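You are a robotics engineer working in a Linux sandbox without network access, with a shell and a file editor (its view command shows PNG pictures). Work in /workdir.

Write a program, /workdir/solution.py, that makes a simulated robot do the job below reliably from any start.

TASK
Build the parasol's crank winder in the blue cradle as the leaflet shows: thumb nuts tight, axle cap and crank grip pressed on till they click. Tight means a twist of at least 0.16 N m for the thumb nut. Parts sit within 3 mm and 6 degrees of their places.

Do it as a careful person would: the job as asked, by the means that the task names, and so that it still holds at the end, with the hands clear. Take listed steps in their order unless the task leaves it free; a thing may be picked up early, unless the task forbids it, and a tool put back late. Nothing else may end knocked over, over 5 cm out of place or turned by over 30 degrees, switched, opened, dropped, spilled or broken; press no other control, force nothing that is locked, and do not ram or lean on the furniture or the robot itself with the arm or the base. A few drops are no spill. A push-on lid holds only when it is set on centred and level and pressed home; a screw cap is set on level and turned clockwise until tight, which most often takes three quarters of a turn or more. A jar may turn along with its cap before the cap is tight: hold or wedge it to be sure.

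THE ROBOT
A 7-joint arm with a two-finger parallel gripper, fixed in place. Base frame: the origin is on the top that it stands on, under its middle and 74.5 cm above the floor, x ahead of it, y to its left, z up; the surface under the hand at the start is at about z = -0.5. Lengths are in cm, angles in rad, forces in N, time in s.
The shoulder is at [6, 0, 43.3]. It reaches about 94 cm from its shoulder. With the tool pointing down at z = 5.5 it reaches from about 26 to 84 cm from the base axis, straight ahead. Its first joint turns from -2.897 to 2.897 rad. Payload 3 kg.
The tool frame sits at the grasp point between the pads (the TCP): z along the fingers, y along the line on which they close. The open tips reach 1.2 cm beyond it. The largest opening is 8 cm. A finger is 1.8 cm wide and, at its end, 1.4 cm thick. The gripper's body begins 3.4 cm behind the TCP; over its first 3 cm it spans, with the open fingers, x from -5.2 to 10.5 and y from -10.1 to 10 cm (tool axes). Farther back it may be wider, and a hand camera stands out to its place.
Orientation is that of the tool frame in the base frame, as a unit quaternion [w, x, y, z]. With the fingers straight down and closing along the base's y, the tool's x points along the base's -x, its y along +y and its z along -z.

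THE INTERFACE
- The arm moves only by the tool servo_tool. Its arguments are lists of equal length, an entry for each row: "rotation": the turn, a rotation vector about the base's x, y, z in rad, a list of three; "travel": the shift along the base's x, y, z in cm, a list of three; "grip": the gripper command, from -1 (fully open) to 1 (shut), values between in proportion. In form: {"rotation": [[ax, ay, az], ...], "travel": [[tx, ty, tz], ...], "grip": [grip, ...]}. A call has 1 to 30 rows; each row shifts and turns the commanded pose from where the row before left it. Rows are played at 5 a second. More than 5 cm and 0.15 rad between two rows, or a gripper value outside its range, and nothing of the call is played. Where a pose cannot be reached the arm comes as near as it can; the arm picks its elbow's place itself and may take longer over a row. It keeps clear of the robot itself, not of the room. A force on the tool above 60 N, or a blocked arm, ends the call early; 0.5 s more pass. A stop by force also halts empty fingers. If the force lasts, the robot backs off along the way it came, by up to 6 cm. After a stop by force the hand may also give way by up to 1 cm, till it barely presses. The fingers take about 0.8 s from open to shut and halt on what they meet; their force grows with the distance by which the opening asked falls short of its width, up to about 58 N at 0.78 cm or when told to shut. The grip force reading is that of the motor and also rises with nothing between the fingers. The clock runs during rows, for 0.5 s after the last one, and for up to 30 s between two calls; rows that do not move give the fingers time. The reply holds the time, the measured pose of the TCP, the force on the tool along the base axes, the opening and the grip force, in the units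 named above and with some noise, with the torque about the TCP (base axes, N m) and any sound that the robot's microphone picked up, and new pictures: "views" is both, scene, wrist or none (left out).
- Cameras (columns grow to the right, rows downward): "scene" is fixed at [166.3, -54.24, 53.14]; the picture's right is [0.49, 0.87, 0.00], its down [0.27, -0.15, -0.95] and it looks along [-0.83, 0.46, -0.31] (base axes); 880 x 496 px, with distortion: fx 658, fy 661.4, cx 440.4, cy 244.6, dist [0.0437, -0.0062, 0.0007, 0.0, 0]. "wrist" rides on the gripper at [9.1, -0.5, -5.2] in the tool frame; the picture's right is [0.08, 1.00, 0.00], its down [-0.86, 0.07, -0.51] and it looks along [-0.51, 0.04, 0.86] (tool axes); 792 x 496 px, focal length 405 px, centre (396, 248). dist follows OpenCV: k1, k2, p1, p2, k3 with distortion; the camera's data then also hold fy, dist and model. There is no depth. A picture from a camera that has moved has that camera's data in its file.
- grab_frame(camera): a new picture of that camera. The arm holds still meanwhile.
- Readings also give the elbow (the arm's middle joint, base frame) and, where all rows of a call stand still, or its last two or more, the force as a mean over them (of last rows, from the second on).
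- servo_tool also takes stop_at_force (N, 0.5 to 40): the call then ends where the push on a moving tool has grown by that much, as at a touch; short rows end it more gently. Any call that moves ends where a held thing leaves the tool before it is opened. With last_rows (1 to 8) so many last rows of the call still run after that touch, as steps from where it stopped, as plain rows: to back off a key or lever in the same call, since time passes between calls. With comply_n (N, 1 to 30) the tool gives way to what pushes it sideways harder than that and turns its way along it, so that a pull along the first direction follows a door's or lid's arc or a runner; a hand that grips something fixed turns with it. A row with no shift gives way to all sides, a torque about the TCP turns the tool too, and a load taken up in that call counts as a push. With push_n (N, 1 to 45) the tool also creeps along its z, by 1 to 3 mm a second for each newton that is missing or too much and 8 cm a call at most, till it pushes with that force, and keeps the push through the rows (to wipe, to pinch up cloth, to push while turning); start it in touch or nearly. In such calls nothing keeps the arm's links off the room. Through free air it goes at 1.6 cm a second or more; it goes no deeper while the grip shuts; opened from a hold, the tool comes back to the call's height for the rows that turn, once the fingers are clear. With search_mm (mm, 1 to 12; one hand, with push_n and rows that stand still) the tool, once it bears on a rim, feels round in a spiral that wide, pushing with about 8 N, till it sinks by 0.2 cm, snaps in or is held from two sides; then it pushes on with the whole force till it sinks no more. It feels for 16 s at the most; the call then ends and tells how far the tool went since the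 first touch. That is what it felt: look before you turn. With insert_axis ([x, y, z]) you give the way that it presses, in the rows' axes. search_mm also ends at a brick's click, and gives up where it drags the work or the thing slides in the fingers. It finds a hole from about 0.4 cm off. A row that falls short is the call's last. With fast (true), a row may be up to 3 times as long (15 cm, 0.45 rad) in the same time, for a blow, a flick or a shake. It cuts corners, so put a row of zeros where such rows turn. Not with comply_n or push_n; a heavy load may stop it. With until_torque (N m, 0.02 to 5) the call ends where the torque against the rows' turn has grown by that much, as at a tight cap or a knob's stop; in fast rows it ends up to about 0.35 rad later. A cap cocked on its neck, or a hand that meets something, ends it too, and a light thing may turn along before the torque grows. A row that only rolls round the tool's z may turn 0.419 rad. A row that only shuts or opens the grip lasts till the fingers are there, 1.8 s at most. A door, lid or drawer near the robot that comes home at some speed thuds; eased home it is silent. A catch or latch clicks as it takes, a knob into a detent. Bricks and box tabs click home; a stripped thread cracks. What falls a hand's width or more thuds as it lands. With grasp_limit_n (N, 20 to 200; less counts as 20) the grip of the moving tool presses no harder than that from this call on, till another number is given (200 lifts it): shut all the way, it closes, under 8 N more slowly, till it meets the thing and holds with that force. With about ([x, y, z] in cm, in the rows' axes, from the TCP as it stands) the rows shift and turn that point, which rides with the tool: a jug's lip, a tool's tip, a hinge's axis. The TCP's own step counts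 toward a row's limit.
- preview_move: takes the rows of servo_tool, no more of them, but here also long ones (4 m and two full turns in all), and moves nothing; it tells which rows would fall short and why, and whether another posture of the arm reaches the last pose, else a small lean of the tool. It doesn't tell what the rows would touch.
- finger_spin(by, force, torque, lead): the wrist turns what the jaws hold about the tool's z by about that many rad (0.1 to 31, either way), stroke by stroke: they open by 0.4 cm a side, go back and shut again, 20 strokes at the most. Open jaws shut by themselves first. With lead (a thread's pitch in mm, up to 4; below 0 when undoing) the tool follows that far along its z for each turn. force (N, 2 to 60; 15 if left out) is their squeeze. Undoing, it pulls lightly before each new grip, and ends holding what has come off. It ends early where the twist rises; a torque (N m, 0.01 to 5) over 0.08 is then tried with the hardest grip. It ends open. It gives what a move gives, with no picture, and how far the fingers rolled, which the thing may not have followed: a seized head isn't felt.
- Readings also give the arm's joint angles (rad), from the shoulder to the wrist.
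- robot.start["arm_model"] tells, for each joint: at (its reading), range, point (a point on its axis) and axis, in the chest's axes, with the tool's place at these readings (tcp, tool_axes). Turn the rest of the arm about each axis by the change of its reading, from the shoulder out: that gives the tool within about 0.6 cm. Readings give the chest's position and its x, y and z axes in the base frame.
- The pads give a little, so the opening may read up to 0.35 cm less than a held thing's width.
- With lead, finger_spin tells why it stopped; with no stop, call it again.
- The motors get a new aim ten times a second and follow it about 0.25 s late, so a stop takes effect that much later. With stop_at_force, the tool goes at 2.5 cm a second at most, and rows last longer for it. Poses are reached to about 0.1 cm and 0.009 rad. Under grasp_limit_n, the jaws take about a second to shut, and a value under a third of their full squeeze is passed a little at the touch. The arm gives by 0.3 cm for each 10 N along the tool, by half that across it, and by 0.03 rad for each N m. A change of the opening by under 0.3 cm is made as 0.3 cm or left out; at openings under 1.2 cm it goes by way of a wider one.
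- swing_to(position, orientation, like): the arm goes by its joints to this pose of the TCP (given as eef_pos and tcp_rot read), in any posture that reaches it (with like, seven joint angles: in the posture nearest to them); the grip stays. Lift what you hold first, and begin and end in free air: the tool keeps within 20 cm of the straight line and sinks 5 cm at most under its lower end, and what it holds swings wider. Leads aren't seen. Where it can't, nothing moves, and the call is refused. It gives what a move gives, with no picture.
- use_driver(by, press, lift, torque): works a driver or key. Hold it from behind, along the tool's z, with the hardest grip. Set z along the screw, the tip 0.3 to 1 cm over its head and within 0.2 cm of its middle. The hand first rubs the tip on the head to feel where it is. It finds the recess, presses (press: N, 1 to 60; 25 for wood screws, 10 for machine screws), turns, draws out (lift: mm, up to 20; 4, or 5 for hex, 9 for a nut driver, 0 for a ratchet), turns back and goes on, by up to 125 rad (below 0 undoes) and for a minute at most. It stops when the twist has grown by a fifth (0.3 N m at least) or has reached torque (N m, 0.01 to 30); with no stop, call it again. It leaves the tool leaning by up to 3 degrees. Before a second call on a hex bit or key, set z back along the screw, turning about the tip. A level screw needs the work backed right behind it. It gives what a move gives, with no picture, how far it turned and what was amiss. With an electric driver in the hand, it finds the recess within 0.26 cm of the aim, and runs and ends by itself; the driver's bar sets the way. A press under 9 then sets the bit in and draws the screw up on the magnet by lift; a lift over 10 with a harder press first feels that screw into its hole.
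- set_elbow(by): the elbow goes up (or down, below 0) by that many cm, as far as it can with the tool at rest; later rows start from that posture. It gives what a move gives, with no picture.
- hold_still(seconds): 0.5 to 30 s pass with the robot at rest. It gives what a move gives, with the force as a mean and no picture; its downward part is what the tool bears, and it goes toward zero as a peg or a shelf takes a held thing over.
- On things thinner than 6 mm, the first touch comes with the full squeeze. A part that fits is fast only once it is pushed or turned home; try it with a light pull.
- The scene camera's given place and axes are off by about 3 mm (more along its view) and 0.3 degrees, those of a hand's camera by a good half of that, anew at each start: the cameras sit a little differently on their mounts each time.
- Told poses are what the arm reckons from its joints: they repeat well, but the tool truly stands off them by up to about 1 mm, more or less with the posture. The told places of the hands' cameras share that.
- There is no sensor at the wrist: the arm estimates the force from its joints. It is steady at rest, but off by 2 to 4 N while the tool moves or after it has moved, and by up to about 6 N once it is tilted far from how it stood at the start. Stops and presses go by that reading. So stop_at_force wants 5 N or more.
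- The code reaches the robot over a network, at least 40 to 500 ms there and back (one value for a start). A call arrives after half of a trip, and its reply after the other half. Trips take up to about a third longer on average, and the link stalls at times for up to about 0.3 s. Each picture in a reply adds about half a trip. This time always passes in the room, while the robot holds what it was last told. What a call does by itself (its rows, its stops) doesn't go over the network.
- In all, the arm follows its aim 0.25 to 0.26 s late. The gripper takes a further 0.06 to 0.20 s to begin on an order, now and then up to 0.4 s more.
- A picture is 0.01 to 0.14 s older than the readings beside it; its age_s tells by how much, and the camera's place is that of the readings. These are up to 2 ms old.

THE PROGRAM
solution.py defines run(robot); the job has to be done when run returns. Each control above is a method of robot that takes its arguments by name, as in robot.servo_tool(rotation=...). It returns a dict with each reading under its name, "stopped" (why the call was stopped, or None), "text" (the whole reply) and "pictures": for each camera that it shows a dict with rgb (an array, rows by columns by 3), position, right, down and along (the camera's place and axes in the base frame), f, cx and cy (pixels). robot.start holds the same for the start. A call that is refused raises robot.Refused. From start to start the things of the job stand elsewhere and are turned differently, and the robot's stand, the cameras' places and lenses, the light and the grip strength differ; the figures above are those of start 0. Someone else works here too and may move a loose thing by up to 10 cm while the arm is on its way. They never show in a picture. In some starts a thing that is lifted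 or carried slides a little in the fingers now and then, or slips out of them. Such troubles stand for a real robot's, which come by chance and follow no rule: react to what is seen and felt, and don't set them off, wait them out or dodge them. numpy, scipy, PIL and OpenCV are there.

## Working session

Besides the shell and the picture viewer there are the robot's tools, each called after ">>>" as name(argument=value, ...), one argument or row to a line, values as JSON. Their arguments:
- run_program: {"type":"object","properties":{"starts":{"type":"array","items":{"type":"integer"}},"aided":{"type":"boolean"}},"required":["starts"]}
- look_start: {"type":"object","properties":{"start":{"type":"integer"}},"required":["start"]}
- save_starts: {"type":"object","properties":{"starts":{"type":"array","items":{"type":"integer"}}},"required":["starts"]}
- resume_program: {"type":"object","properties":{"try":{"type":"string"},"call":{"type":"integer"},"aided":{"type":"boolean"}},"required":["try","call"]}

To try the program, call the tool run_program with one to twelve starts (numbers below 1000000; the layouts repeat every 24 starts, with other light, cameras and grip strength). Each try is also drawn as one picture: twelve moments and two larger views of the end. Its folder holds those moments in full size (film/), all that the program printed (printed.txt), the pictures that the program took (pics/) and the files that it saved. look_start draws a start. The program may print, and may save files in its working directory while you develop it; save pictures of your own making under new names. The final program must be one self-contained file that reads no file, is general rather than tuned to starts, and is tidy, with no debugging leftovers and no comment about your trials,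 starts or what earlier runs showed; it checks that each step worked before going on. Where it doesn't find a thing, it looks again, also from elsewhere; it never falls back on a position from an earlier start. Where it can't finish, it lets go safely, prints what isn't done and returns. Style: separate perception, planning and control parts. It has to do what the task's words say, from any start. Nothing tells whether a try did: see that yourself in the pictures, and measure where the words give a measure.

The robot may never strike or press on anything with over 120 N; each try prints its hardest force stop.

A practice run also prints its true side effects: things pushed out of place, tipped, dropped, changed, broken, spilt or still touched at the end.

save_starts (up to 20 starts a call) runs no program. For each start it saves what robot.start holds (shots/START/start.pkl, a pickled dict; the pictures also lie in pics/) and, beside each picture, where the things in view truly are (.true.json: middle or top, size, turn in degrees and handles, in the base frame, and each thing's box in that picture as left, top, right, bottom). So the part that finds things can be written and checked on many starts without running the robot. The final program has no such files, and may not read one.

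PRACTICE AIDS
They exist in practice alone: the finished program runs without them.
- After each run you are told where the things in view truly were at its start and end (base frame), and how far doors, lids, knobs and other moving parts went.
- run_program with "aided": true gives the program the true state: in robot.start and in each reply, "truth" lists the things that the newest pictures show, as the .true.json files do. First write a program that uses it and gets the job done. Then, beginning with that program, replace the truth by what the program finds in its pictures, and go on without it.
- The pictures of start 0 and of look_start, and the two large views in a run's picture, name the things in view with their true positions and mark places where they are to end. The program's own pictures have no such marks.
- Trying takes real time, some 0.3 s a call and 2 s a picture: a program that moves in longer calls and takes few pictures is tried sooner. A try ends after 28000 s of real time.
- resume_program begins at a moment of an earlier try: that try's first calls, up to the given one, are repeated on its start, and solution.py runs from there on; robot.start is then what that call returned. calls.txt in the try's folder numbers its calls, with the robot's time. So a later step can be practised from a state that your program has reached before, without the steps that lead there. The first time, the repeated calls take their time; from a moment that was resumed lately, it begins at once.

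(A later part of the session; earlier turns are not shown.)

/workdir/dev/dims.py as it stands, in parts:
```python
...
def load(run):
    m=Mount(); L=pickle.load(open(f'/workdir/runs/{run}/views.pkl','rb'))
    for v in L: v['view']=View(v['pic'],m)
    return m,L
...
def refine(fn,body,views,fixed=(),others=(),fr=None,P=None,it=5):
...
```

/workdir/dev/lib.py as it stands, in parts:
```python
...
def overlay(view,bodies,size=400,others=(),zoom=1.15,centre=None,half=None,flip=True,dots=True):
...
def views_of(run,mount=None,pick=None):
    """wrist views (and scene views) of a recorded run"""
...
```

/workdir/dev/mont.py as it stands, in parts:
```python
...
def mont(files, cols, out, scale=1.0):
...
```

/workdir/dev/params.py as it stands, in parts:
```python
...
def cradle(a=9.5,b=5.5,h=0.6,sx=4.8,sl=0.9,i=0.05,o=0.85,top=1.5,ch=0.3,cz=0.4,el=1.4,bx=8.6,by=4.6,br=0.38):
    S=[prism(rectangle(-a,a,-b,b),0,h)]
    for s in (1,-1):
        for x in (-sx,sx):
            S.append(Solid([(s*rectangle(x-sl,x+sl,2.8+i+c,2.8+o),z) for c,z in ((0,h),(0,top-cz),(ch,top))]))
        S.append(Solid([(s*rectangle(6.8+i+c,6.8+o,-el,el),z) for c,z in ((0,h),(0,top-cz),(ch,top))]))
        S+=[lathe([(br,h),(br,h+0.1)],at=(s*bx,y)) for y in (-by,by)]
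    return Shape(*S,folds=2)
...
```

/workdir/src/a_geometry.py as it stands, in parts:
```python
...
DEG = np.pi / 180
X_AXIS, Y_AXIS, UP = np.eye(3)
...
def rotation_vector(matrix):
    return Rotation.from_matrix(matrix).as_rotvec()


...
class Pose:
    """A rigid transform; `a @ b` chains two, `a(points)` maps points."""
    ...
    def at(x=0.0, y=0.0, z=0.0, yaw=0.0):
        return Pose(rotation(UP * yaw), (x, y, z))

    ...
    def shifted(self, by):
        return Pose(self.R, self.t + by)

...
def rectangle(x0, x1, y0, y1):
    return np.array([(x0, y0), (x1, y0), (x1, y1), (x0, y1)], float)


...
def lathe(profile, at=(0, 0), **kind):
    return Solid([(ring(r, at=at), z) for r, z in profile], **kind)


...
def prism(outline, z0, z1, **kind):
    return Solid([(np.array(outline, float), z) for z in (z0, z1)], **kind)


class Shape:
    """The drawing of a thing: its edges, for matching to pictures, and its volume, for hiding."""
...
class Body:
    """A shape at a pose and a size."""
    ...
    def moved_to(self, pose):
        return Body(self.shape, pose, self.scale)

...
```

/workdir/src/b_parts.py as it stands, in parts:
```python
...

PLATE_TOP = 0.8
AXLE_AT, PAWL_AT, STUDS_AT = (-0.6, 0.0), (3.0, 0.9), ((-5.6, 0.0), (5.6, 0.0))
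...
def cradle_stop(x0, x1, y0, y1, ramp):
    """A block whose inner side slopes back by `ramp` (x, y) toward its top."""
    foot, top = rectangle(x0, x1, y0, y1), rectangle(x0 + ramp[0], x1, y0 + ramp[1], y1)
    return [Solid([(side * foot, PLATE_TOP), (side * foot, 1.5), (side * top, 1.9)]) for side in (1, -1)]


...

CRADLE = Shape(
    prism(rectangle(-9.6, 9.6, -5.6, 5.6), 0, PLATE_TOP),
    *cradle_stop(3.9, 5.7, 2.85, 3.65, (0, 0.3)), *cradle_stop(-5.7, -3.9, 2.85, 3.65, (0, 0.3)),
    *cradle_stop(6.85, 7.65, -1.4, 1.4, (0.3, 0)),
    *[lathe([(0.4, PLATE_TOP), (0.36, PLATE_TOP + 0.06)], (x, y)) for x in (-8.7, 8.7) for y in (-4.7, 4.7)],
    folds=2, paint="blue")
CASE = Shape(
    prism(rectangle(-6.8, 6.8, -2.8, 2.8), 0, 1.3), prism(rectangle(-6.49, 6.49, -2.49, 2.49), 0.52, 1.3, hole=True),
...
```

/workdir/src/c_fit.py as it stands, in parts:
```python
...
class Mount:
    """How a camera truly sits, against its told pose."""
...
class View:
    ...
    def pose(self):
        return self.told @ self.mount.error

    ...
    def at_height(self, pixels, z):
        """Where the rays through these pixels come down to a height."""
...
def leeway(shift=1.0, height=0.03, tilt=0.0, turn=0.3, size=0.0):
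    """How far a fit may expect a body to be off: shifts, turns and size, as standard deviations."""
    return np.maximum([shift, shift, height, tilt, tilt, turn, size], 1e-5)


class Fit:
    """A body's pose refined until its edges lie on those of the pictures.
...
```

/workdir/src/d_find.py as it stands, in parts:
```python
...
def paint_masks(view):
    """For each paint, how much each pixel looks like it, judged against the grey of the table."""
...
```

View /workdir/view/m1.png

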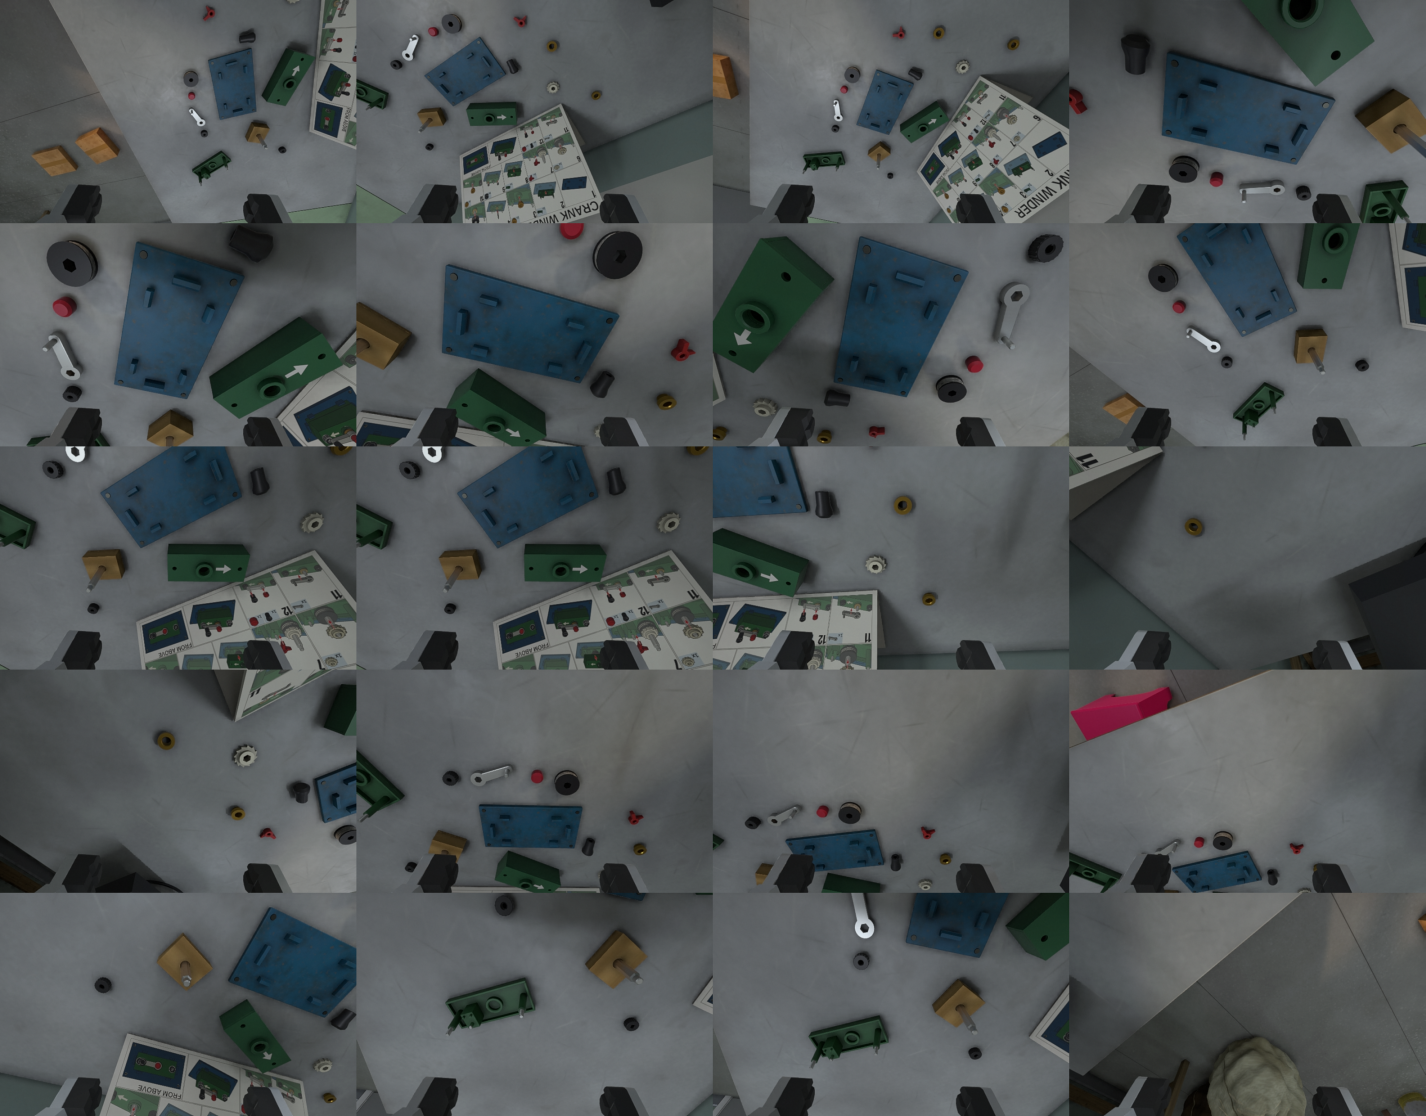

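>>> run_program(
  starts=[1,2,3,4,5,6,7,8,9,10,11,12],
  aided=true,
)

```text
start 1: the program ran to its end; ended at 78 s after 65 calls; force stops 0; side effects: none; picture: runs/013_start1/film.png
truly, at the start (base frame, cm): green winder case middle [19.6, -17.0, 3.3], turned -82.0 degrees; brass bush middle [32.5, 6.8, 0.6], turned 174.0 degrees; hex axle middle [35.7, -7.1, 4.7], turned -90.0 degrees; cord spool middle [44.0, 30.2, 0.7], turned 13.0 degrees; ratchet wheel middle [32.4, 23.7, 0.5], turned -94.0 degrees; red pawl middle [61.7, 30.6, 0.4], turned -164.0 degrees; green hood middle [62.4, 17.9, 2.4], turned 93.0 degrees; brass bush middle [29.4, 3.5, 0.6], turned 28.0 degrees; crank arm middle [28.4, 27.8, 1.3], turned 43.0 degrees; thumb nut middle [70.3, 20.7, 0.5], turned -152.0 degrees; thumb nut middle [57.4, 31.8, 0.5], turned -83.0 degrees; red axle cap middle [35.0, 17.2, 0.6], turned -51.0 degrees; crank grip middle [81.1, 1.3, 1.0], turned 153.0 degrees; wooden axle block middle [35.7, -7.1, 1.2], turned -179.0 degrees; leaflet middle [57.3, -16.3, 12.7], turned -150.0 degrees
truly, at the end (base frame, cm): green winder case middle [19.6, -17.0, 3.3], turned -82.0 degrees; brass bush middle [32.5, 6.8, 0.6], turned 174.0 degrees; hex axle middle [35.7, -7.1, 4.7], turned -90.0 degrees; cord spool middle [44.0, 30.2, 0.7], turned 13.0 degrees; ratchet wheel middle [32.4, 23.7, 0.5], turned -94.0 degrees; red pawl middle [61.7, 30.6, 0.4], turned -164.0 degrees; green hood middle [62.4, 17.9, 2.4], turned 93.0 degrees; brass bush middle [29.4, 3.5, 0.6], turned 28.0 degrees; crank arm middle [28.4, 27.8, 1.3], turned 43.0 degrees; thumb nut middle [70.3, 20.7, 0.5], turned -152.0 degrees; thumb nut middle [57.4, 31.8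, 0.5], turned -83.0 degrees; red axle cap middle [35.0, 17.2, 0.6], turned -51.0 degrees; crank grip middle [81.1, 1.3, 1.0], turned 153.0 degrees
11 3.25 33 591
real 53 cpu 2 pics 23

start 2: the program ran to its end; ended at 11 s after 11 calls; force stops 0; side effects: none; picture: runs/013_start2/film.png
truly, at the start (base frame, cm): green winder case middle [4.3, -31.2, 2.6], turned 19.0 degrees; brass bush middle [33.1, -42.8, 0.0], turned 83.0 degrees; hex axle middle [14.4, -64.9, 3.8], turned -177.0 degrees; cord spool middle [37.6, -29.1, 0.1], turned 128.0 degrees; ratchet wheel middle [29.6, -50.3, 0.0], turned 85.0 degrees; red pawl middle [6.1, -48.4, -0.2], turned -68.0 degrees; green hood middle [18.5, -80.4, 1.8], turned -111.0 degrees; brass bush middle [29.0, -61.2, 0.0], turned -109.0 degrees; crank arm middle [-2.9, -62.3, 0.7], turned -94.0 degrees; thumb nut middle [30.3, -55.2, 0.0], turned 102.0 degrees; thumb nut middle [18.5, -24.3, 0.0], turned -132.0 degrees; red axle cap middle [6.2, -38.0, 0.1], turned 145.0 degrees; crank grip middle [27.6, -45.9, 0.4], turned -130.0 degrees; wooden axle block middle [14.4, -64.9, 0.6], turned -113.0 degrees
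truly, at the end (base frame, cm): green winder case middle [4.3, -31.2, 2.6], turned 19.0 degrees; brass bush middle [33.1, -42.8, 0.0], turned 83.0 degrees; hex axle middle [14.4, -64.9, 3.8], turned -177.0 degrees; cord spool middle [37.6, -29.1, 0.1], turned 128.0 degrees; ratchet wheel middle [29.6, -50.3, 0.0], turned 85.0 degrees; red pawl middle [6.1, -48.4, -0.2], turned -68.0 degrees; green hood middle [18.5, -80.4, 1.8], turned -111.0 degrees; brass bush middle [29.0, -61.2, 0.0], turned -109.0 degrees; crank arm middle [-2.9, -62.3, 0.7], turned -94.0 degrees; thumb nut middle [30.3, -55.2, 0.0], turned 102.0 degrees; thumb nut middle [18.5, -24.3, 0.0], turned -132.0 degrees; red axle cap middle [6.2, -38.0, 0.1], turned 145.0 degrees; crank grip middle [27.6, -45.9, 0.4], turned -130.0 degrees
KeyError: 'leaflet'
real 9 cpu 0 pics 5

start 3: the program ran to its end; ended at 74 s after 64 calls; force stops 0; side effects: none; picture: runs/013_start3/film.png
truly, at the start (base frame, cm): green winder case middle [41.9, -18.8, 2.8], turned 141.0 degrees; brass bush middle [51.3, 42.5, 0.2], turned 44.0 degrees; hex axle middle [44.7, 0.4, 4.0], turned 67.0 degrees; cord spool middle [23.9, 13.4, 0.3], turned 167.0 degrees; ratchet wheel middle [62.2, 44.8, 0.2], turned -62.0 degrees; red pawl middle [37.4, 34.9, 0.1], turned 14.0 degrees; green hood middle [74.0, 43.7, 2.0], turned -174.0 degrees; brass bush middle [56.4, 17.3, 0.2], turned 122.0 degrees; crank arm middle [32.8, 30.7, 0.9], turned 36.0 degrees; thumb nut middle [40.6, 45.7, 0.2], turned -96.0 degrees; thumb nut middle [27.7, 22.3, 0.2], turned -150.0 degrees; red axle cap middle [65.2, 34.0, 0.3], turned -76.0 degrees; crank grip middle [49.5, 35.8, 0.6], turned -161.0 degrees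; leaflet middle [71.1, 2.9, 13.8], turned -126.0 degrees; wooden axle block middle [44.7, 0.4, 0.8], turned -139.0 degrees
truly, at the end (base frame, cm): green winder case middle [41.9, -18.8, 2.8], turned 141.0 degrees; brass bush middle [51.3, 42.5, 0.2], turned 44.0 degrees; hex axle middle [44.7, 0.4, 4.0], turned 67.0 degrees; cord spool middle [23.9, 13.4, 0.3], turned 167.0 degrees; ratchet wheel middle [62.2, 44.8, 0.2], turned -62.0 degrees; red pawl middle [37.4, 34.9, 0.1], turned 14.0 degrees; green hood middle [74.0, 43.7, 2.0], turned -174.0 degrees; brass bush middle [56.4, 17.3, 0.2], turned 122.0 degrees; crank arm middle [32.8, 30.7, 0.9], turned 36.0 degrees; thumb nut middle [40.6, 45.7, 0.2], turned -96.0 degrees; thumb nut middle [27.7, 22.3, 0.2], turned -150.0 degrees; red axle cap middle [65.2, 34.0, 0.3], turned -76.0 degrees; crank grip middle [49.5, 35.8, 0.6], turned -161.0 degrees
11 3.5 21 560
real 53 cpu 2 pics 23

start 4: the program ran to its end; ended at 78 s after 64 calls; force stops 0; side effects: none; picture: runs/013_start4/film.png
truly, at the start (base frame, cm): green winder case middle [62.9, 9.4, 2.6], turned 66.0 degrees; brass bush middle [33.3, 33.8, -0.2], turned -86.0 degrees; hex axle middle [61.0, 37.6, 3.9], turned -25.0 degrees; cord spool middle [41.7, 38.3, -0.1], turned -42.0 degrees; ratchet wheel middle [11.3, 26.2, -0.2], turned 138.0 degrees; red pawl middle [53.3, 7.0, -0.3], turned -176.0 degrees; green hood middle [34.6, 5.3, 1.7], turned -69.0 degrees; brass bush middle [52.6, 38.4, -0.2], turned 64.0 degrees; crank arm middle [44.2, 30.2, 0.6], turned -178.0 degrees; thumb nut middle [61.5, 27.9, -0.2], turned -79.0 degrees; thumb nut middle [18.9, 29.2, -0.2], turned 55.0 degrees; red axle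 cap middle [65.2, -3.0, -0.1], turned 83.0 degrees; crank grip middle [73.4, 36.9, 0.3], turned -48.0 degrees; leaflet middle [46.9, 53.1, 11.4], turned -1.0 degrees
truly, at the end (base frame, cm): green winder case middle [62.9, 9.4, 2.6], turned 66.0 degrees; brass bush middle [33.3, 33.8, -0.2], turned -86.0 degrees; hex axle middle [61.0, 37.6, 3.9], turned -25.0 degrees; cord spool middle [41.7, 38.3, -0.1], turned -42.0 degrees; ratchet wheel middle [11.3, 26.2, -0.2], turned 138.0 degrees; red pawl middle [53.3, 7.0, -0.3], turned -176.0 degrees; green hood middle [34.6, 5.3, 1.7], turned -69.0 degrees; brass bush middle [52.6, 38.4, -0.2], turned 64.0 degrees; crank arm middle [44.2, 30.2, 0.6], turned -178.0 degrees; thumb nut middle [61.5, 27.9, -0.2], turned -79.0 degrees; thumb nut middle [18.9, 29.2, -0.2], turned 55.0 degrees; red axle cap middle [65.2, -3.0, -0.1], turned 83.0 degrees; crank grip middle [73.4, 36.9, 0.3], turned -48.0 degrees; leaflet middle [46.9, 53.1, 11.4], turned -1.0 degrees; wooden axle block middle [61.0, 37.6, 0.5], turned 3.0 degrees
11 2.75 2 556
real 52 cpu 2 pics 23

start 5: the program ran to its end; ended at 12 s after 11 calls; force stops 0; side effects: none; picture: runs/013_start5/film.png
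truly, at the start (base frame, cm): green winder case middle [69.4, -46.2, 2.9], turned 54.0 degrees; brass bush middle [46.0, -30.8, 0.2], turned -15.0 degrees; hex axle middle [64.1, -24.5, 4.3], turned 171.0 degrees; cord spool middle [48.7, -43.2, 0.3], turned 60.0 degrees; ratchet wheel middle [32.5, -0.2, 0.1], turned -145.0 degrees; red pawl middle [32.1, -28.5, 0.0], turned 124.0 degrees; green hood middle [32.3, -14.0, 2.0], turned 63.0 degrees; brass bush middle [49.8, -3.8, 0.2], turned -83.0 degrees; crank arm middle [56.0, -39.7, 0.9], turned -115.0 degrees; thumb nut middle [26.3, 1.0, 0.1], turned -108.0 degrees; thumb nut middle [43.3, 14.9, 0.1], turned -178.0 degrees; red axle cap middle [37.8, 1.8, 0.2], turned 77.0 degrees; crank grip middle [56.3, -8.2, 0.6], turned 152.0 degrees
truly, at the end (base frame, cm): green winder case middle [69.4, -46.2, 2.9], turned 54.0 degrees; brass bush middle [46.0, -30.8, 0.2], turned -15.0 degrees; hex axle middle [64.1, -24.5, 4.3], turned 171.0 degrees; cord spool middle [48.7, -43.2, 0.3], turned 60.0 degrees; ratchet wheel middle [32.5, -0.2, 0.1], turned -145.0 degrees; red pawl middle [32.1, -28.5, 0.0], turned 124.0 degrees; green hood middle [32.3, -14.0, 2.0], turned 63.0 degrees; brass bush middle [49.8, -3.8, 0.2], turned -83.0 degrees; crank arm middle [56.0, -39.7, 0.9], turned -115.0 degrees; thumb nut middle [26.3, 1.0, 0.1], turned -108.0 degrees; thumb nut middle [43.3, 14.9, 0.1], turned -178.0 degrees; red axle cap middle [37.8, 1.8, 0.2], turned 77.0 degrees; crank grip middle [56.3, -8.2, 0.6], turned 152.0 degrees
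KeyError: 'leaflet'
real 10 cpu 0 pics 5

start 6: the program ran to its end; ended at 8 s after 11 calls; force stops 0; side effects: none; picture: runs/013_start6/film.png
truly, at the start (base frame, cm): green winder case middle [15.7, 33.4, 2.4], turned 26.0 degrees; brass bush middle [40.3, 10.5, -0.2], turned -112.0 degrees; hex axle middle [66.2, 33.5, 3.7], turned 58.0 degrees; cord spool middle [38.4, 33.9, -0.1], turned 167.0 degrees; ratchet wheel middle [37.4, 0.8, -0.2], turned -125.0 degrees; red pawl middle [59.4, 12.8, -0.3], turned 165.0 degrees; green hood middle [84.3, 19.3, 1.6], turned -179.0 degrees; brass bush middle [71.5, 13.3, -0.2], turned -167.0 degrees; crank arm middle [52.8, 16.3, 0.5], turned -4.0 degrees; thumb nut middle [32.2, 23.2, -0.2], turned 129.0 degrees; thumb nut middle [66.3, 25.5, -0.2], turned 28.0 degrees; red axle cap middle [21.2, 9.6, -0.1], turned -7.0 degrees; crank grip middle [52.2, 34.7, 0.2], turned -27.0 degrees
truly, at the end (base frame, cm): green winder case middle [15.7, 33.4, 2.4], turned 26.0 degrees; brass bush middle [40.3, 10.5, -0.2], turned -112.0 degrees; hex axle middle [66.2, 33.5, 3.7], turned 58.0 degrees; cord spool middle [38.4, 33.9, -0.1], turned 167.0 degrees; ratchet wheel middle [37.4, 0.8, -0.2], turned -125.0 degrees; red pawl middle [59.4, 12.8, -0.3], turned 165.0 degrees; green hood middle [84.3, 19.3, 1.6], turned -179.0 degrees; brass bush middle [71.5, 13.3, -0.2], turned -167.0 degrees; crank arm middle [52.8, 16.3, 0.5], turned -4.0 degrees; thumb nut middle [32.2, 23.2, -0.2], turned 129.0 degrees; thumb nut middle [66.3, 25.5, -0.2], turned 28.0 degrees; red axle cap middle [21.2, 9.6, -0.1], turned -7.0 degrees; crank grip middle [52.2, 34.7, 0.2], turned -27.0 degrees
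KeyError: 'leaflet'
real 8 cpu 0 pics 5

start 7: the program ran to its end; ended at 76 s after 67 calls; force stops 0; side effects: none; picture: runs/013_start7/film.png
truly, at the start (base frame, cm): green winder case middle [37.1, 4.9, 3.4], turned 147.0 degrees; brass bush middle [11.1, 32.0, 0.6], turned -11.0 degrees; hex axle middle [34.8, 54.9, 4.7], turned 173.0 degrees; cord spool middle [36.5, 17.8, 0.8], turned -12.0 degrees; ratchet wheel middle [22.3, 17.3, 0.6], turned -53.0 degrees; red pawl middle [36.3, 63.5, 0.5], turned -100.0 degrees; green hood middle [24.0, 76.6, 2.5], turned 171.0 degrees; brass bush middle [14.6, 37.9, 0.6], turned 131.0 degrees; crank arm middle [62.2, 47.2, 1.4], turned -61.0 degrees; thumb nut middle [51.1, 55.2, 0.6], turned -76.0 degrees; thumb nut middle [20.0, 42.5, 0.6], turned 67.0 degrees; red axle cap middle [20.0, 25.8, 0.7], turned 166.0 degrees; crank grip middle [42.5, 47.7, 1.1], turned -134.0 degrees; wooden axle block middle [34.8, 54.9, 1.3], turned 75.0 degrees
truly, at the end (base frame, cm): green winder case middle [37.1, 4.9, 3.4], turned 147.0 degrees; brass bush middle [11.1, 32.0, 0.6], turned -11.0 degrees; hex axle middle [34.8, 54.9, 4.7], turned 173.0 degrees; cord spool middle [36.5, 17.8, 0.8], turned -12.0 degrees; ratchet wheel middle [22.3, 17.3, 0.6], turned -53.0 degrees; red pawl middle [36.3, 63.5, 0.5], turned -100.0 degrees; green hood middle [24.0, 76.6, 2.5], turned 171.0 degrees; brass bush middle [14.6, 37.9, 0.6], turned 131.0 degrees; crank arm middle [62.2, 47.2, 1.4], turned -61.0 degrees; thumb nut middle [51.1, 55.2, 0.6], turned -76.0 degrees; thumb nut middle [20.0, 42.5, 0.6], turned 67.0 degrees; red axle cap middle [20.0, 25.8, 0.7], turned 166.0 degrees; crank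 grip middle [42.5, 47.7, 1.1], turned -134.0 degrees
11 4.0 2 497
real 51 cpu 2 pics 24

start 8: the program ran to its end; ended at 10 s after 11 calls; force stops 0; side effects: none; picture: runs/013_start8/film.png
truly, at the start (base frame, cm): green winder case middle [69.0, 29.8, 3.0], turned 134.0 degrees; brass bush middle [58.0, 57.6, 0.4], turned 64.0 degrees; hex axle middle [43.0, 10.6, 4.2], turned 3.0 degrees; cord spool middle [40.6, 37.0, 0.5], turned -60.0 degrees; ratchet wheel middle [57.8, 46.5, 0.4], turned -36.0 degrees; red pawl middle [22.5, 4.2, 0.3], turned -126.0 degrees; green hood middle [48.3, -4.1, 2.2], turned -35.0 degrees; brass bush middle [74.6, 41.2, 0.4], turned 26.0 degrees; crank arm middle [57.8, 14.0, 1.1], turned -62.0 degrees; thumb nut middle [32.5, 18.7, 0.4], turned -125.0 degrees; thumb nut middle [40.8, 18.7, 0.4], turned -103.0 degrees; red axle cap middle [76.8, 44.7, 0.5], turned 138.0 degrees; crank grip middle [68.6, 51.2, 0.8], turned 150.0 degrees; wooden axle block middle [43.0, 10.6, 1.0], turned -139.0 degrees
truly, at the end (base frame, cm): green winder case middle [69.0, 29.8, 3.0], turned 134.0 degrees; brass bush middle [58.0, 57.6, 0.4], turned 64.0 degrees; hex axle middle [43.0, 10.6, 4.2], turned 3.0 degrees; cord spool middle [40.6, 37.0, 0.5], turned -60.0 degrees; ratchet wheel middle [57.8, 46.5, 0.4], turned -36.0 degrees; red pawl middle [22.5, 4.2, 0.3], turned -126.0 degrees; green hood middle [48.3, -4.1, 2.2], turned -35.0 degrees; brass bush middle [74.6, 41.2, 0.4], turned 26.0 degrees; crank arm middle [57.8, 14.0, 1.1], turned -62.0 degrees; thumb nut middle [32.5, 18.7, 0.4], turned -125.0 degrees; thumb nut middle [40.8, 18.7, 0.4], turned -103.0 degrees; red axle cap middle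 [76.8, 44.7, 0.5], turned 138.0 degrees; crank grip middle [68.6, 51.2, 0.8], turned 150.0 degrees; wooden axle block middle [43.0, 10.6, 1.0], turned -139.0 degrees
KeyError: 'leaflet'
real 9 cpu 0 pics 5

start 9: the program ran to its end; ended at 13 s after 11 calls; force stops 0; side effects: none; picture: runs/013_start9/film.png
truly, at the start (base frame, cm): green winder case middle [22.7, 43.2, 2.3], turned 140.0 degrees; brass bush middle [35.2, 6.8, -0.2], turned -122.0 degrees; hex axle middle [75.0, 13.5, 3.5], turned -166.0 degrees; cord spool middle [70.5, -9.8, -0.1], turned -106.0 degrees; ratchet wheel middle [41.7, 4.7, -0.2], turned 143.0 degrees; red pawl middle [36.7, 29.7, -0.3], turned 9.0 degrees; green hood middle [87.9, 5.6, 1.5], turned -10.0 degrees; brass bush middle [87.5, 14.3, -0.2], turned -98.0 degrees; crank arm middle [46.8, 27.0, 0.5], turned 112.0 degrees; thumb nut middle [40.7, 29.0, -0.2], turned -51.0 degrees; thumb nut middle [40.6, 14.0, -0.2], turned -125.0 degrees; red axle cap middle [62.3, 24.3, -0.1], turned -5.0 degrees; crank grip middle [43.4, 18.0, 0.2], turned 120.0 degrees
truly, at the end (base frame, cm): green winder case middle [22.7, 43.2, 2.3], turned 140.0 degrees; brass bush middle [35.2, 6.8, -0.2], turned -122.0 degrees; hex axle middle [75.0, 13.5, 3.5], turned -166.0 degrees; cord spool middle [70.5, -9.8, -0.1], turned -106.0 degrees; ratchet wheel middle [41.7, 4.7, -0.2], turned 143.0 degrees; red pawl middle [36.7, 29.7, -0.3], turned 9.0 degrees; green hood middle [87.9, 5.6, 1.5], turned -10.0 degrees; brass bush middle [87.5, 14.3, -0.2], turned -98.0 degrees; crank arm middle [46.8, 27.0, 0.5], turned 112.0 degrees; thumb nut middle [40.7, 29.0, -0.2], turned -51.0 degrees; thumb nut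 middle [40.6, 14.0, -0.2], turned -125.0 degrees; red axle cap middle [62.3, 24.3, -0.1], turned -5.0 degrees; crank grip middle [43.4, 18.0, 0.2], turned 120.0 degrees
KeyError: 'leaflet'
real 11 cpu 0 pics 5

start 10: the program ran to its end; ended at 70 s after 58 calls; force stops 0; side effects: none; picture: runs/013_start10/film.png
truly, at the start (base frame, cm): green winder case middle [82.1, 36.5, 2.8], turned 85.0 degrees; brass bush middle [44.6, 29.0, 0.3], turned 178.0 degrees; hex axle middle [69.6, 37.7, 4.0], turned 89.0 degrees; cord spool middle [55.6, 40.4, 0.4], turned -146.0 degrees; ratchet wheel middle [71.3, 17.0, 0.2], turned -63.0 degrees; red pawl middle [61.5, 16.0, 0.1], turned -177.0 degrees; green hood middle [28.2, 37.2, 2.0], turned 66.0 degrees; brass bush middle [44.6, 36.1, 0.3], turned -119.0 degrees; crank arm middle [76.8, 19.8, 1.0], turned -57.0 degrees; thumb nut middle [70.8, 24.5, 0.2], turned -147.0 degrees; thumb nut middle [62.4, 35.0, 0.2], turned -94.0 degrees; red axle cap middle [71.3, 11.8, 0.3], turned 48.0 degrees; crank grip middle [25.9, 24.7, 0.7], turned 153.0 degrees; leaflet middle [63.0, 55.7, 11.9], turned 6.0 degrees
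truly, at the end (base frame, cm): green winder case middle [82.1, 36.5, 2.8], turned 85.0 degrees; brass bush middle [44.6, 29.0, 0.3], turned 178.0 degrees; hex axle middle [69.6, 37.7, 4.0], turned 89.0 degrees; cord spool middle [55.6, 40.4, 0.4], turned -146.0 degrees; ratchet wheel middle [71.3, 17.0, 0.2], turned -63.0 degrees; red pawl middle [61.5, 16.0, 0.1], turned -177.0 degrees; green hood middle [28.2, 37.2, 2.0], turned 66.0 degrees; brass bush middle [44.6, 36.1, 0.3], turned -119.0 degrees; crank arm middle [76.8, 19.8, 1.0], turned -57.0 degrees; thumb nut middle [70.8, 24.5, 0.2], turned -147.0 degrees; thumb nut middle [62.4, 35.0, 0.2], turned -94.0 degrees; red axle cap middle [71.3, 11.8, 0.3], turned 48.0 degrees; crank grip middle [25.9, 24.7, 0.7], turned 153.0 degrees; wooden axle block middle [69.6, 37.7, 0.9], turned -5.0 degrees
9 3.75 0 511
real 45 cpu 2 pics 21

start 11: the program ran to its end; ended at 75 s after 62 calls; force stops 0; side effects: none; picture: runs/013_start11/film.png
truly, at the start (base frame, cm): green winder case middle [41.1, -8.3, 2.6], turned 158.0 degrees; brass bush middle [38.2, -39.0, 0.3], turned 71.0 degrees; hex axle middle [60.5, -38.3, 3.8], turned 42.0 degrees; cord spool middle [29.7, 4.8, 0.4], turned -48.0 degrees; ratchet wheel middle [32.3, -32.3, 0.2], turned -50.0 degrees; red pawl middle [55.2, -28.3, 0.1], turned 19.0 degrees; green hood middle [53.6, -57.4, 1.9], turned 75.0 degrees; brass bush middle [26.0, -13.9, 0.3], turned 43.0 degrees; crank arm middle [43.1, -44.0, 0.9], turned 55.0 degrees; thumb nut middle [67.8, -36.5, 0.2], turned -22.0 degrees; thumb nut middle [37.7, -19.4, 0.2], turned -145.0 degrees; red axle cap middle [64.7, -23.6, 0.3], turned 57.0 degrees; crank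 grip middle [40.2, -32.8, 0.6], turned -138.0 degrees; leaflet middle [72.7, -10.8, 13.4], turned -47.0 degrees; wooden axle block middle [60.5, -38.3, 0.8], turned -45.0 degrees
truly, at the end (base frame, cm): green winder case middle [41.1, -8.3, 2.6], turned 158.0 degrees; brass bush middle [38.2, -39.0, 0.3], turned 71.0 degrees; hex axle middle [60.5, -38.3, 3.8], turned 42.0 degrees; cord spool middle [29.7, 4.8, 0.4], turned -48.0 degrees; ratchet wheel middle [32.3, -32.3, 0.2], turned -50.0 degrees; red pawl middle [55.2, -28.3, 0.1], turned 19.0 degrees; green hood middle [53.6, -57.4, 1.9], turned 75.0 degrees; brass bush middle [26.0, -13.9, 0.3], turned 43.0 degrees; crank arm middle [43.1, -44.0, 0.9], turned 55.0 degrees; thumb nut middle [67.8, -36.5, 0.2], turned -22.0 degrees; thumb nut middle [37.7, -19.4, 0.2], turned -145.0 degrees; red axle cap middle [64.7, -23.6, 0.3], turned 57.0 degrees; crank grip middle [40.2, -32.8, 0.6], turned -138.0 degrees; leaflet middle [72.7, -10.8, 13.4], turned -47.0 degrees
10 3.5 0 529
real 48 cpu 2 pics 22

start 12: the program ran to its end; ended at 98 s after 65 calls; force stops 0; side effects: none; picture: runs/013_start12/film.png
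truly, at the start (base frame, cm): green winder case middle [79.9, -36.3, 2.6], turned 55.0 degrees; brass bush middle [38.3, -5.3, -0.2], turned 132.0 degrees; hex axle middle [62.9, -29.2, 3.9], turned 109.0 degrees; cord spool middle [49.1, -7.6, -0.1], turned 19.0 degrees; ratchet wheel middle [46.0, -37.1, -0.2], turned -81.0 degrees; red pawl middle [64.1, -19.2, -0.4], turned -59.0 degrees; green hood middle [29.2, 7.5, 1.7], turned 163.0 degrees; brass bush middle [62.4, -12.4, -0.2], turned 179.0 degrees; crank arm middle [66.1, -50.8, 0.6], turned 59.0 degrees; thumb nut middle [36.7, -10.1, -0.2], turned 3.0 degrees; thumb nut middle [28.5, -15.4, -0.2], turned -34.0 degrees; red axle cap middle [22.6, -24.8, -0.1], turned -108.0 degrees; crank grip middle [56.3, -11.8, 0.2], turned 58.0 degrees; leaflet middle [66.5, 2.5, 11.8], turned -33.0 degrees; wooden axle block middle [62.9, -29.2, 0.5], turned -35.0 degrees
truly, at the end (base frame, cm): green winder case middle [79.9, -36.3, 2.6], turned 55.0 degrees; brass bush middle [38.3, -5.3, -0.2], turned 132.0 degrees; hex axle middle [62.9, -29.2, 3.9], turned 109.0 degrees; cord spool middle [49.1, -7.6, -0.1], turned 19.0 degrees; ratchet wheel middle [46.0, -37.1, -0.2], turned -81.0 degrees; red pawl middle [64.1, -19.2, -0.4], turned -59.0 degrees; green hood middle [29.2, 7.5, 1.7], turned 163.0 degrees; brass bush middle [62.4, -12.4, -0.2], turned 179.0 degrees; crank arm middle [66.1, -50.8, 0.6], turned 59.0 degrees; thumb nut middle [36.7, -10.1, -0.2], turned 3.0 degrees; thumb nut middle [28.5, -15.4, -0.2], turned -34.0 degrees; red axle cap middle [22.6, -24.8, -0.1], turned -108.0 degrees; crank grip middle [56.3, -11.8, 0.2], turned 58.0 degrees; leaflet middle [66.5, 2.5, 11.8], turned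 -33.0 degrees; wooden axle block middle [62.9, -29.2, 0.5], turned -35.0 degrees
11 2.25 10 549
real 58 cpu 2 pics 23
```

```bash
cd /workdir && cat > dev/e1.py <<'EOF'
from dims import *
LAY=pickle.load(open('/workdir/dev/layouts.pkl','rb'))
def info(s):
    T={t['name']:t for t in LAY[s%24]}; return T['green winder case']['size'][0]/13.6, T['green winder case']['foot_top_z'][0]
def guess_cradle(v,z):
    m=paint_masks(v)['blue']; n,lab,st,cen=cv2.connectedComponentsWithStats(m); k=1+st[1:,4].argmax(); ys,xs=np.nonzero(lab==k)
    (x,y),(w,h),a=cv2.minAreaRect(v.at_height(np.c_[xs,ys],z+0.8)[:,:2].astype(np.float32))
    return Pose.at(x,y,z,a*DEG+(0 if w>h else np.pi/2))
RUNS=['012_start0']+[f'013_start{s}' for s in (1,3,4,7,10,11,12)]
if __name__=='__main__':
  out=[]
  for run in RUNS:
    s=int(run.split('start')[1]); sc,z=info(s); m=Mount(); W,S=views_of(run,m,range(3,12)); V=W[3:9]
    P=dict(a=9.6,b=5.6,h=0.8,top=1.9,bx=8.7,by=4.7)
    b=Body(cradle(**P),guess_cradle(V[0],z),sc)
    f=Fit(b,V,leeway(height=0.3,size=0.001),mount=m,tolerances=(6,4,3,2,1.5,1,0.8)); b=f.body
    for i in range(2):
        b,P=refine(cradle,b,V,P=P,it=5)
        f=Fit(b,V,leeway(height=0.3,size=0.001),mount=m,tolerances=(1,0.7,0.6)); b=f.body
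    print('  ',run,sc,z,m.error.t,rotation_vector(m.error.R)/DEG)
    out.append(overlay(V[0],[b],700,zoom=0.9))
  mont(out[:2],2,'/workdir/view/m1.png')
EOF
cd dev && python3 e1.py | awk 'NR%3!=1'
```

```text
cradle sup 0.74 [57.656 12.269 -0.319] yaw 177.2 a=9.526, b=5.510, h=0.762, sx=4.848, sl=0.893, i=0.110, o=0.879, top=1.880, ch=0.275, cz=0.444, el=1.395, bx=8.672, by=4.626, br=0.388
   012_start0 1.0 -0.5 [-0.175 -0.187 -0.109] [-0.233 -0.048 -0.05 ]
cradle sup 0.70 [47.764 13.765 -0.956] yaw 30.2 a=9.522, b=5.491, h=1.587, sx=4.820, sl=0.887, i=0.080, o=0.857, top=2.750, ch=0.282, cz=0.432, el=1.389, bx=8.640, by=4.621, br=0.386
   013_start1 1.0735294117647058 -0.2 [-0.166 -0.103 -0.076] [-0.013 -0.06  -0.121]
cradle sup 0.75 [47.033 20.503 -0.497] yaw 53.8 a=9.512, b=5.499, h=0.671, sx=4.814, sl=0.887, i=0.091, o=0.848, top=1.834, ch=0.273, cz=0.452, el=1.389, bx=8.632, by=4.622, br=0.392
   013_start3 1.0 -0.5 [-0.263 -0.097 -0.102] [ 0.108 -0.088  0.106]
cradle sup 0.72 [47.173 22.379 -0.95 ] yaw 2.0 a=9.516, b=5.493, h=0.758, sx=4.829, sl=0.890, i=0.085, o=0.875, top=1.894, ch=0.286, cz=0.430, el=1.393, bx=8.647, by=4.629, br=0.388
   013_start4 1.0661764705882353 -0.9 [-0.136 -0.179 -0.116] [-0.062  0.022 -0.14 ]
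cradle sup 0.65 [30.324 35.576 -1.022] yaw 55.4 a=9.517, b=5.493, h=1.418, sx=4.803, sl=0.881, i=0.085, o=0.833, top=2.618, ch=0.258, cz=0.486, el=1.392, bx=8.630, by=4.618, br=0.372
   013_start7 1.0661764705882353 -0.1 [-0.076 -0.217 -0.132] [0.102 0.129 0.025]
cradle sup 0.74 [56.7   24.569 -0.548] yaw 4.7 a=9.535, b=5.506, h=0.694, sx=4.829, sl=0.892, i=0.087, o=0.865, top=1.827, ch=0.286, cz=0.414, el=1.394, bx=8.663, by=4.619, br=0.379
   013_start10 0.9926470588235294 -0.4 [-0.169 -0.277 -0.168] [ 0.002  0.049 -0.141]
cradle sup 0.69 [ 48.176 -29.966  -0.119] yaw 132.0 a=9.587, b=5.539, h=0.681, sx=4.852, sl=0.898, i=0.111, o=0.890, top=1.830, ch=0.289, cz=0.438, el=1.403, bx=8.694, by=4.647, br=0.385
   013_start11 0.9264705882352942 -0.4 [-0.215 -0.106 -0.024] [-0.167 -0.02  -0.139]
cradle sup 0.75 [ 49.764 -19.864  -0.904] yaw 137.8 a=9.536, b=5.509, h=0.745, sx=4.840, sl=0.891, i=0.099, o=0.874, top=1.874, ch=0.285, cz=0.417, el=1.396, bx=8.660, by=4.631, br=0.397
   013_start12 1.0808823529411764 -0.9 [-0.059 -0.085 -0.075] [ 0.028  0.001 -0.032]
```

View /workdir/view/m1.png

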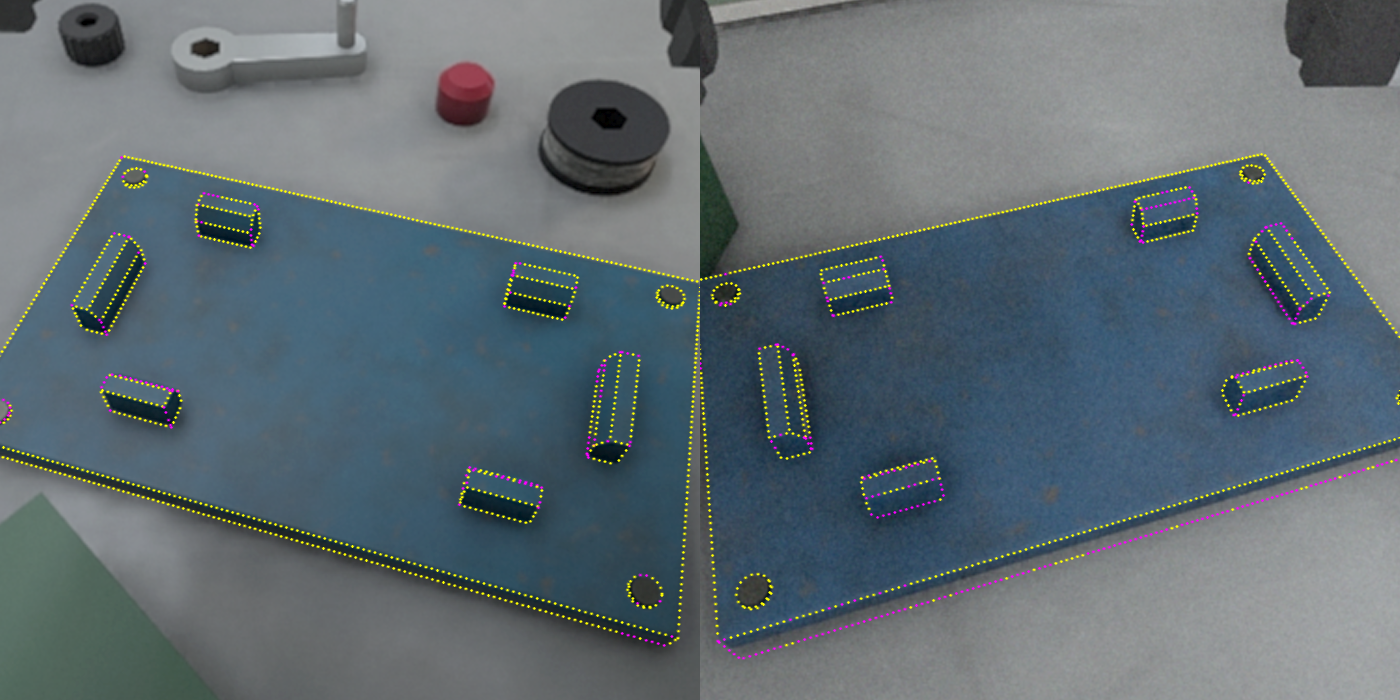

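```bash
cd /workdir && python3 - <<'EOF'
s=open('src/b_parts.py').read()
s=s.replace("PLATE_TOP = 0.8","PLATE_TOP = 0.7")
s=s.replace("(side * foot, 1.5), (side * top, 1.9)","(side * foot, 1.42), (side * top, 1.85)")
a=s.index("CRADLE = Shape("); b=s.index("CASE = Shape(")
s=s[:a]+'''CRADLE = Shape(
    prism(rectangle(-9.5, 9.5, -5.49, 5.49), 0, PLATE_TOP),
    *cradle_stop(3.92, 5.7, 2.88, 3.66, (0, 0.28)), *cradle_stop(-5.7, -3.92, 2.88, 3.66, (0, 0.28)),
    *cradle_stop(6.88, 7.66, -1.39, 1.39, (0.28, 0)),
    *[lathe([(0.39, PLATE_TOP), (0.39, PLATE_TOP + 0.1)], (x, y)) for x in (-8.62, 8.62) for y in (-4.61, 4.61)],
    folds=2, paint="blue")
'''+s[b:]
open('src/b_parts.py','w').write(s)
EOF
cat > dev/e2.py <<'EOF'
from e1 import *
out=[]
for run in RUNS:
    s=int(run.split('start')[1]); sc,z=info(s); m=Mount(); W,S=views_of(run,m,range(3,12)); V=W[3:9]
    b=Body(CRADLE,guess_cradle(V[0],-0.5),1)
    b=Fit(b,V[:1],leeway(height=0.01,size=0.1),tolerances=(10,8,6,4,3)).body
    f=Fit(b,W,leeway(height=0.5,size=0.1),mount=m,tolerances=(6,4,3,2,1.5,1,0.8,0.6,0.6)); b=f.body
    print(run,'sc %.4f %.4f'%(sc,b.scale/sc),'dz %.3f'%(b.pose.t[2]-z),'sup %.2f'%f.support,m.error.t,'posture',np.abs(f.moved[13:].reshape(-1,3)).max(0))
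    R=[]
    for v in V[:4]:
        for k,fb in enumerate(v.blockers):
            bl=v.blockers; v.blockers=[]
            best=max((Fit(fb.moved_to(fb.pose.shifted(UP*d)),[v],leeway(shift=0.05,height=0.2,turn=0),tolerances=(3,2,1,0.7)) for d in (-0.3,-0.15,0,0.15,0.3)),key=lambda f:f.support)
            R.append([*(v.tool.R.T@(best.body.pose.t-fb.pose.t)),best.support]); 
            if v is V[0] and k==0: out.append(overlay(v,[best.body],350,zoom=0.7,centre=best.body([0,0.8,0])))
            v.blockers=bl
    R=np.array(R).reshape(-1,2,4); print('   ',R.mean(0).ravel(),R.std(0)[0],'finger z err %.3f'%(R[...,2].mean()+b.pose.t[2]-z))
mont(out,4,'/workdir/view/m1.png')
EOF
cd dev && python3 e2.py
```

```text
012_start0 sc 1.0000 1.0027 dz 0.181 sup 0.73 [-0.204 -0.178 -0.07 ] posture [0.021 0.02  0.013]
    [ 0.068  0.033 -0.13   0.764  0.081 -0.04  -0.131  0.648] [0.011 0.023 0.024 0.026] finger z err 0.051
013_start1 sc 1.0735 1.0016 dz 0.082 sup 0.48 [0.168 0.081 0.152] posture [0.05  0.105 0.054]
    [-0.1    0.127 -0.012  0.637 -0.029  0.041  0.013  0.148] [0.006 0.024 0.005 0.012] finger z err 0.082
013_start3 sc 1.0000 1.0060 dz -0.108 sup 0.65 [-0.223 -0.07  -0.138] posture [0.039 0.053 0.032]
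    [0.089 0.013 0.037 0.654 0.061 0.045 0.04  0.633] [0.031 0.018 0.021 0.02 ] finger z err -0.070
013_start4 sc 1.0662 0.9988 dz 0.075 sup 0.71 [-0.136 -0.123 -0.15 ] posture [0.017 0.019 0.011]
    [ 0.085  0.044 -0.026  0.567  0.066 -0.007 -0.018  0.618] [0.017 0.019 0.014 0.035] finger z err 0.053
013_start7 sc 1.0662 1.0160 dz -0.460 sup 0.47 [-0.006 -0.172 -0.109] posture [0.124 0.082 0.072]
    [0.045 0.046 0.13  0.705 0.016 0.041 0.109 0.604] [0.007 0.023 0.028 0.023] finger z err -0.340
013_start10 sc 0.9926 0.9957 dz -0.144 sup 0.72 [-0.163 -0.231 -0.142] posture [0.022 0.02  0.032]
    [ 0.048 -0.008  0.108  0.637  0.08  -0.046  0.087  0.663] [0.008 0.022 0.028 0.04 ] finger z err -0.046
013_start11 sc 0.9265 1.0010 dz 0.284 sup 0.74 [-0.176 -0.112  0.026] posture [0.032 0.056 0.017]
    [ 0.111  0.053 -0.264  0.601  0.092 -0.014 -0.266  0.62 ] [0.021 0.006 0.032 0.022] finger z err 0.019
013_start12 sc 1.0809 1.0014 dz 0.034 sup 0.76 [-0.101 -0.062 -0.106] posture [0.018 0.027 0.024]
    [ 0.138 -0.007 -0.099  0.689  0.127 -0.009 -0.106  0.643] [0.019 0.006 0.016 0.01 ] finger z err -0.069
```

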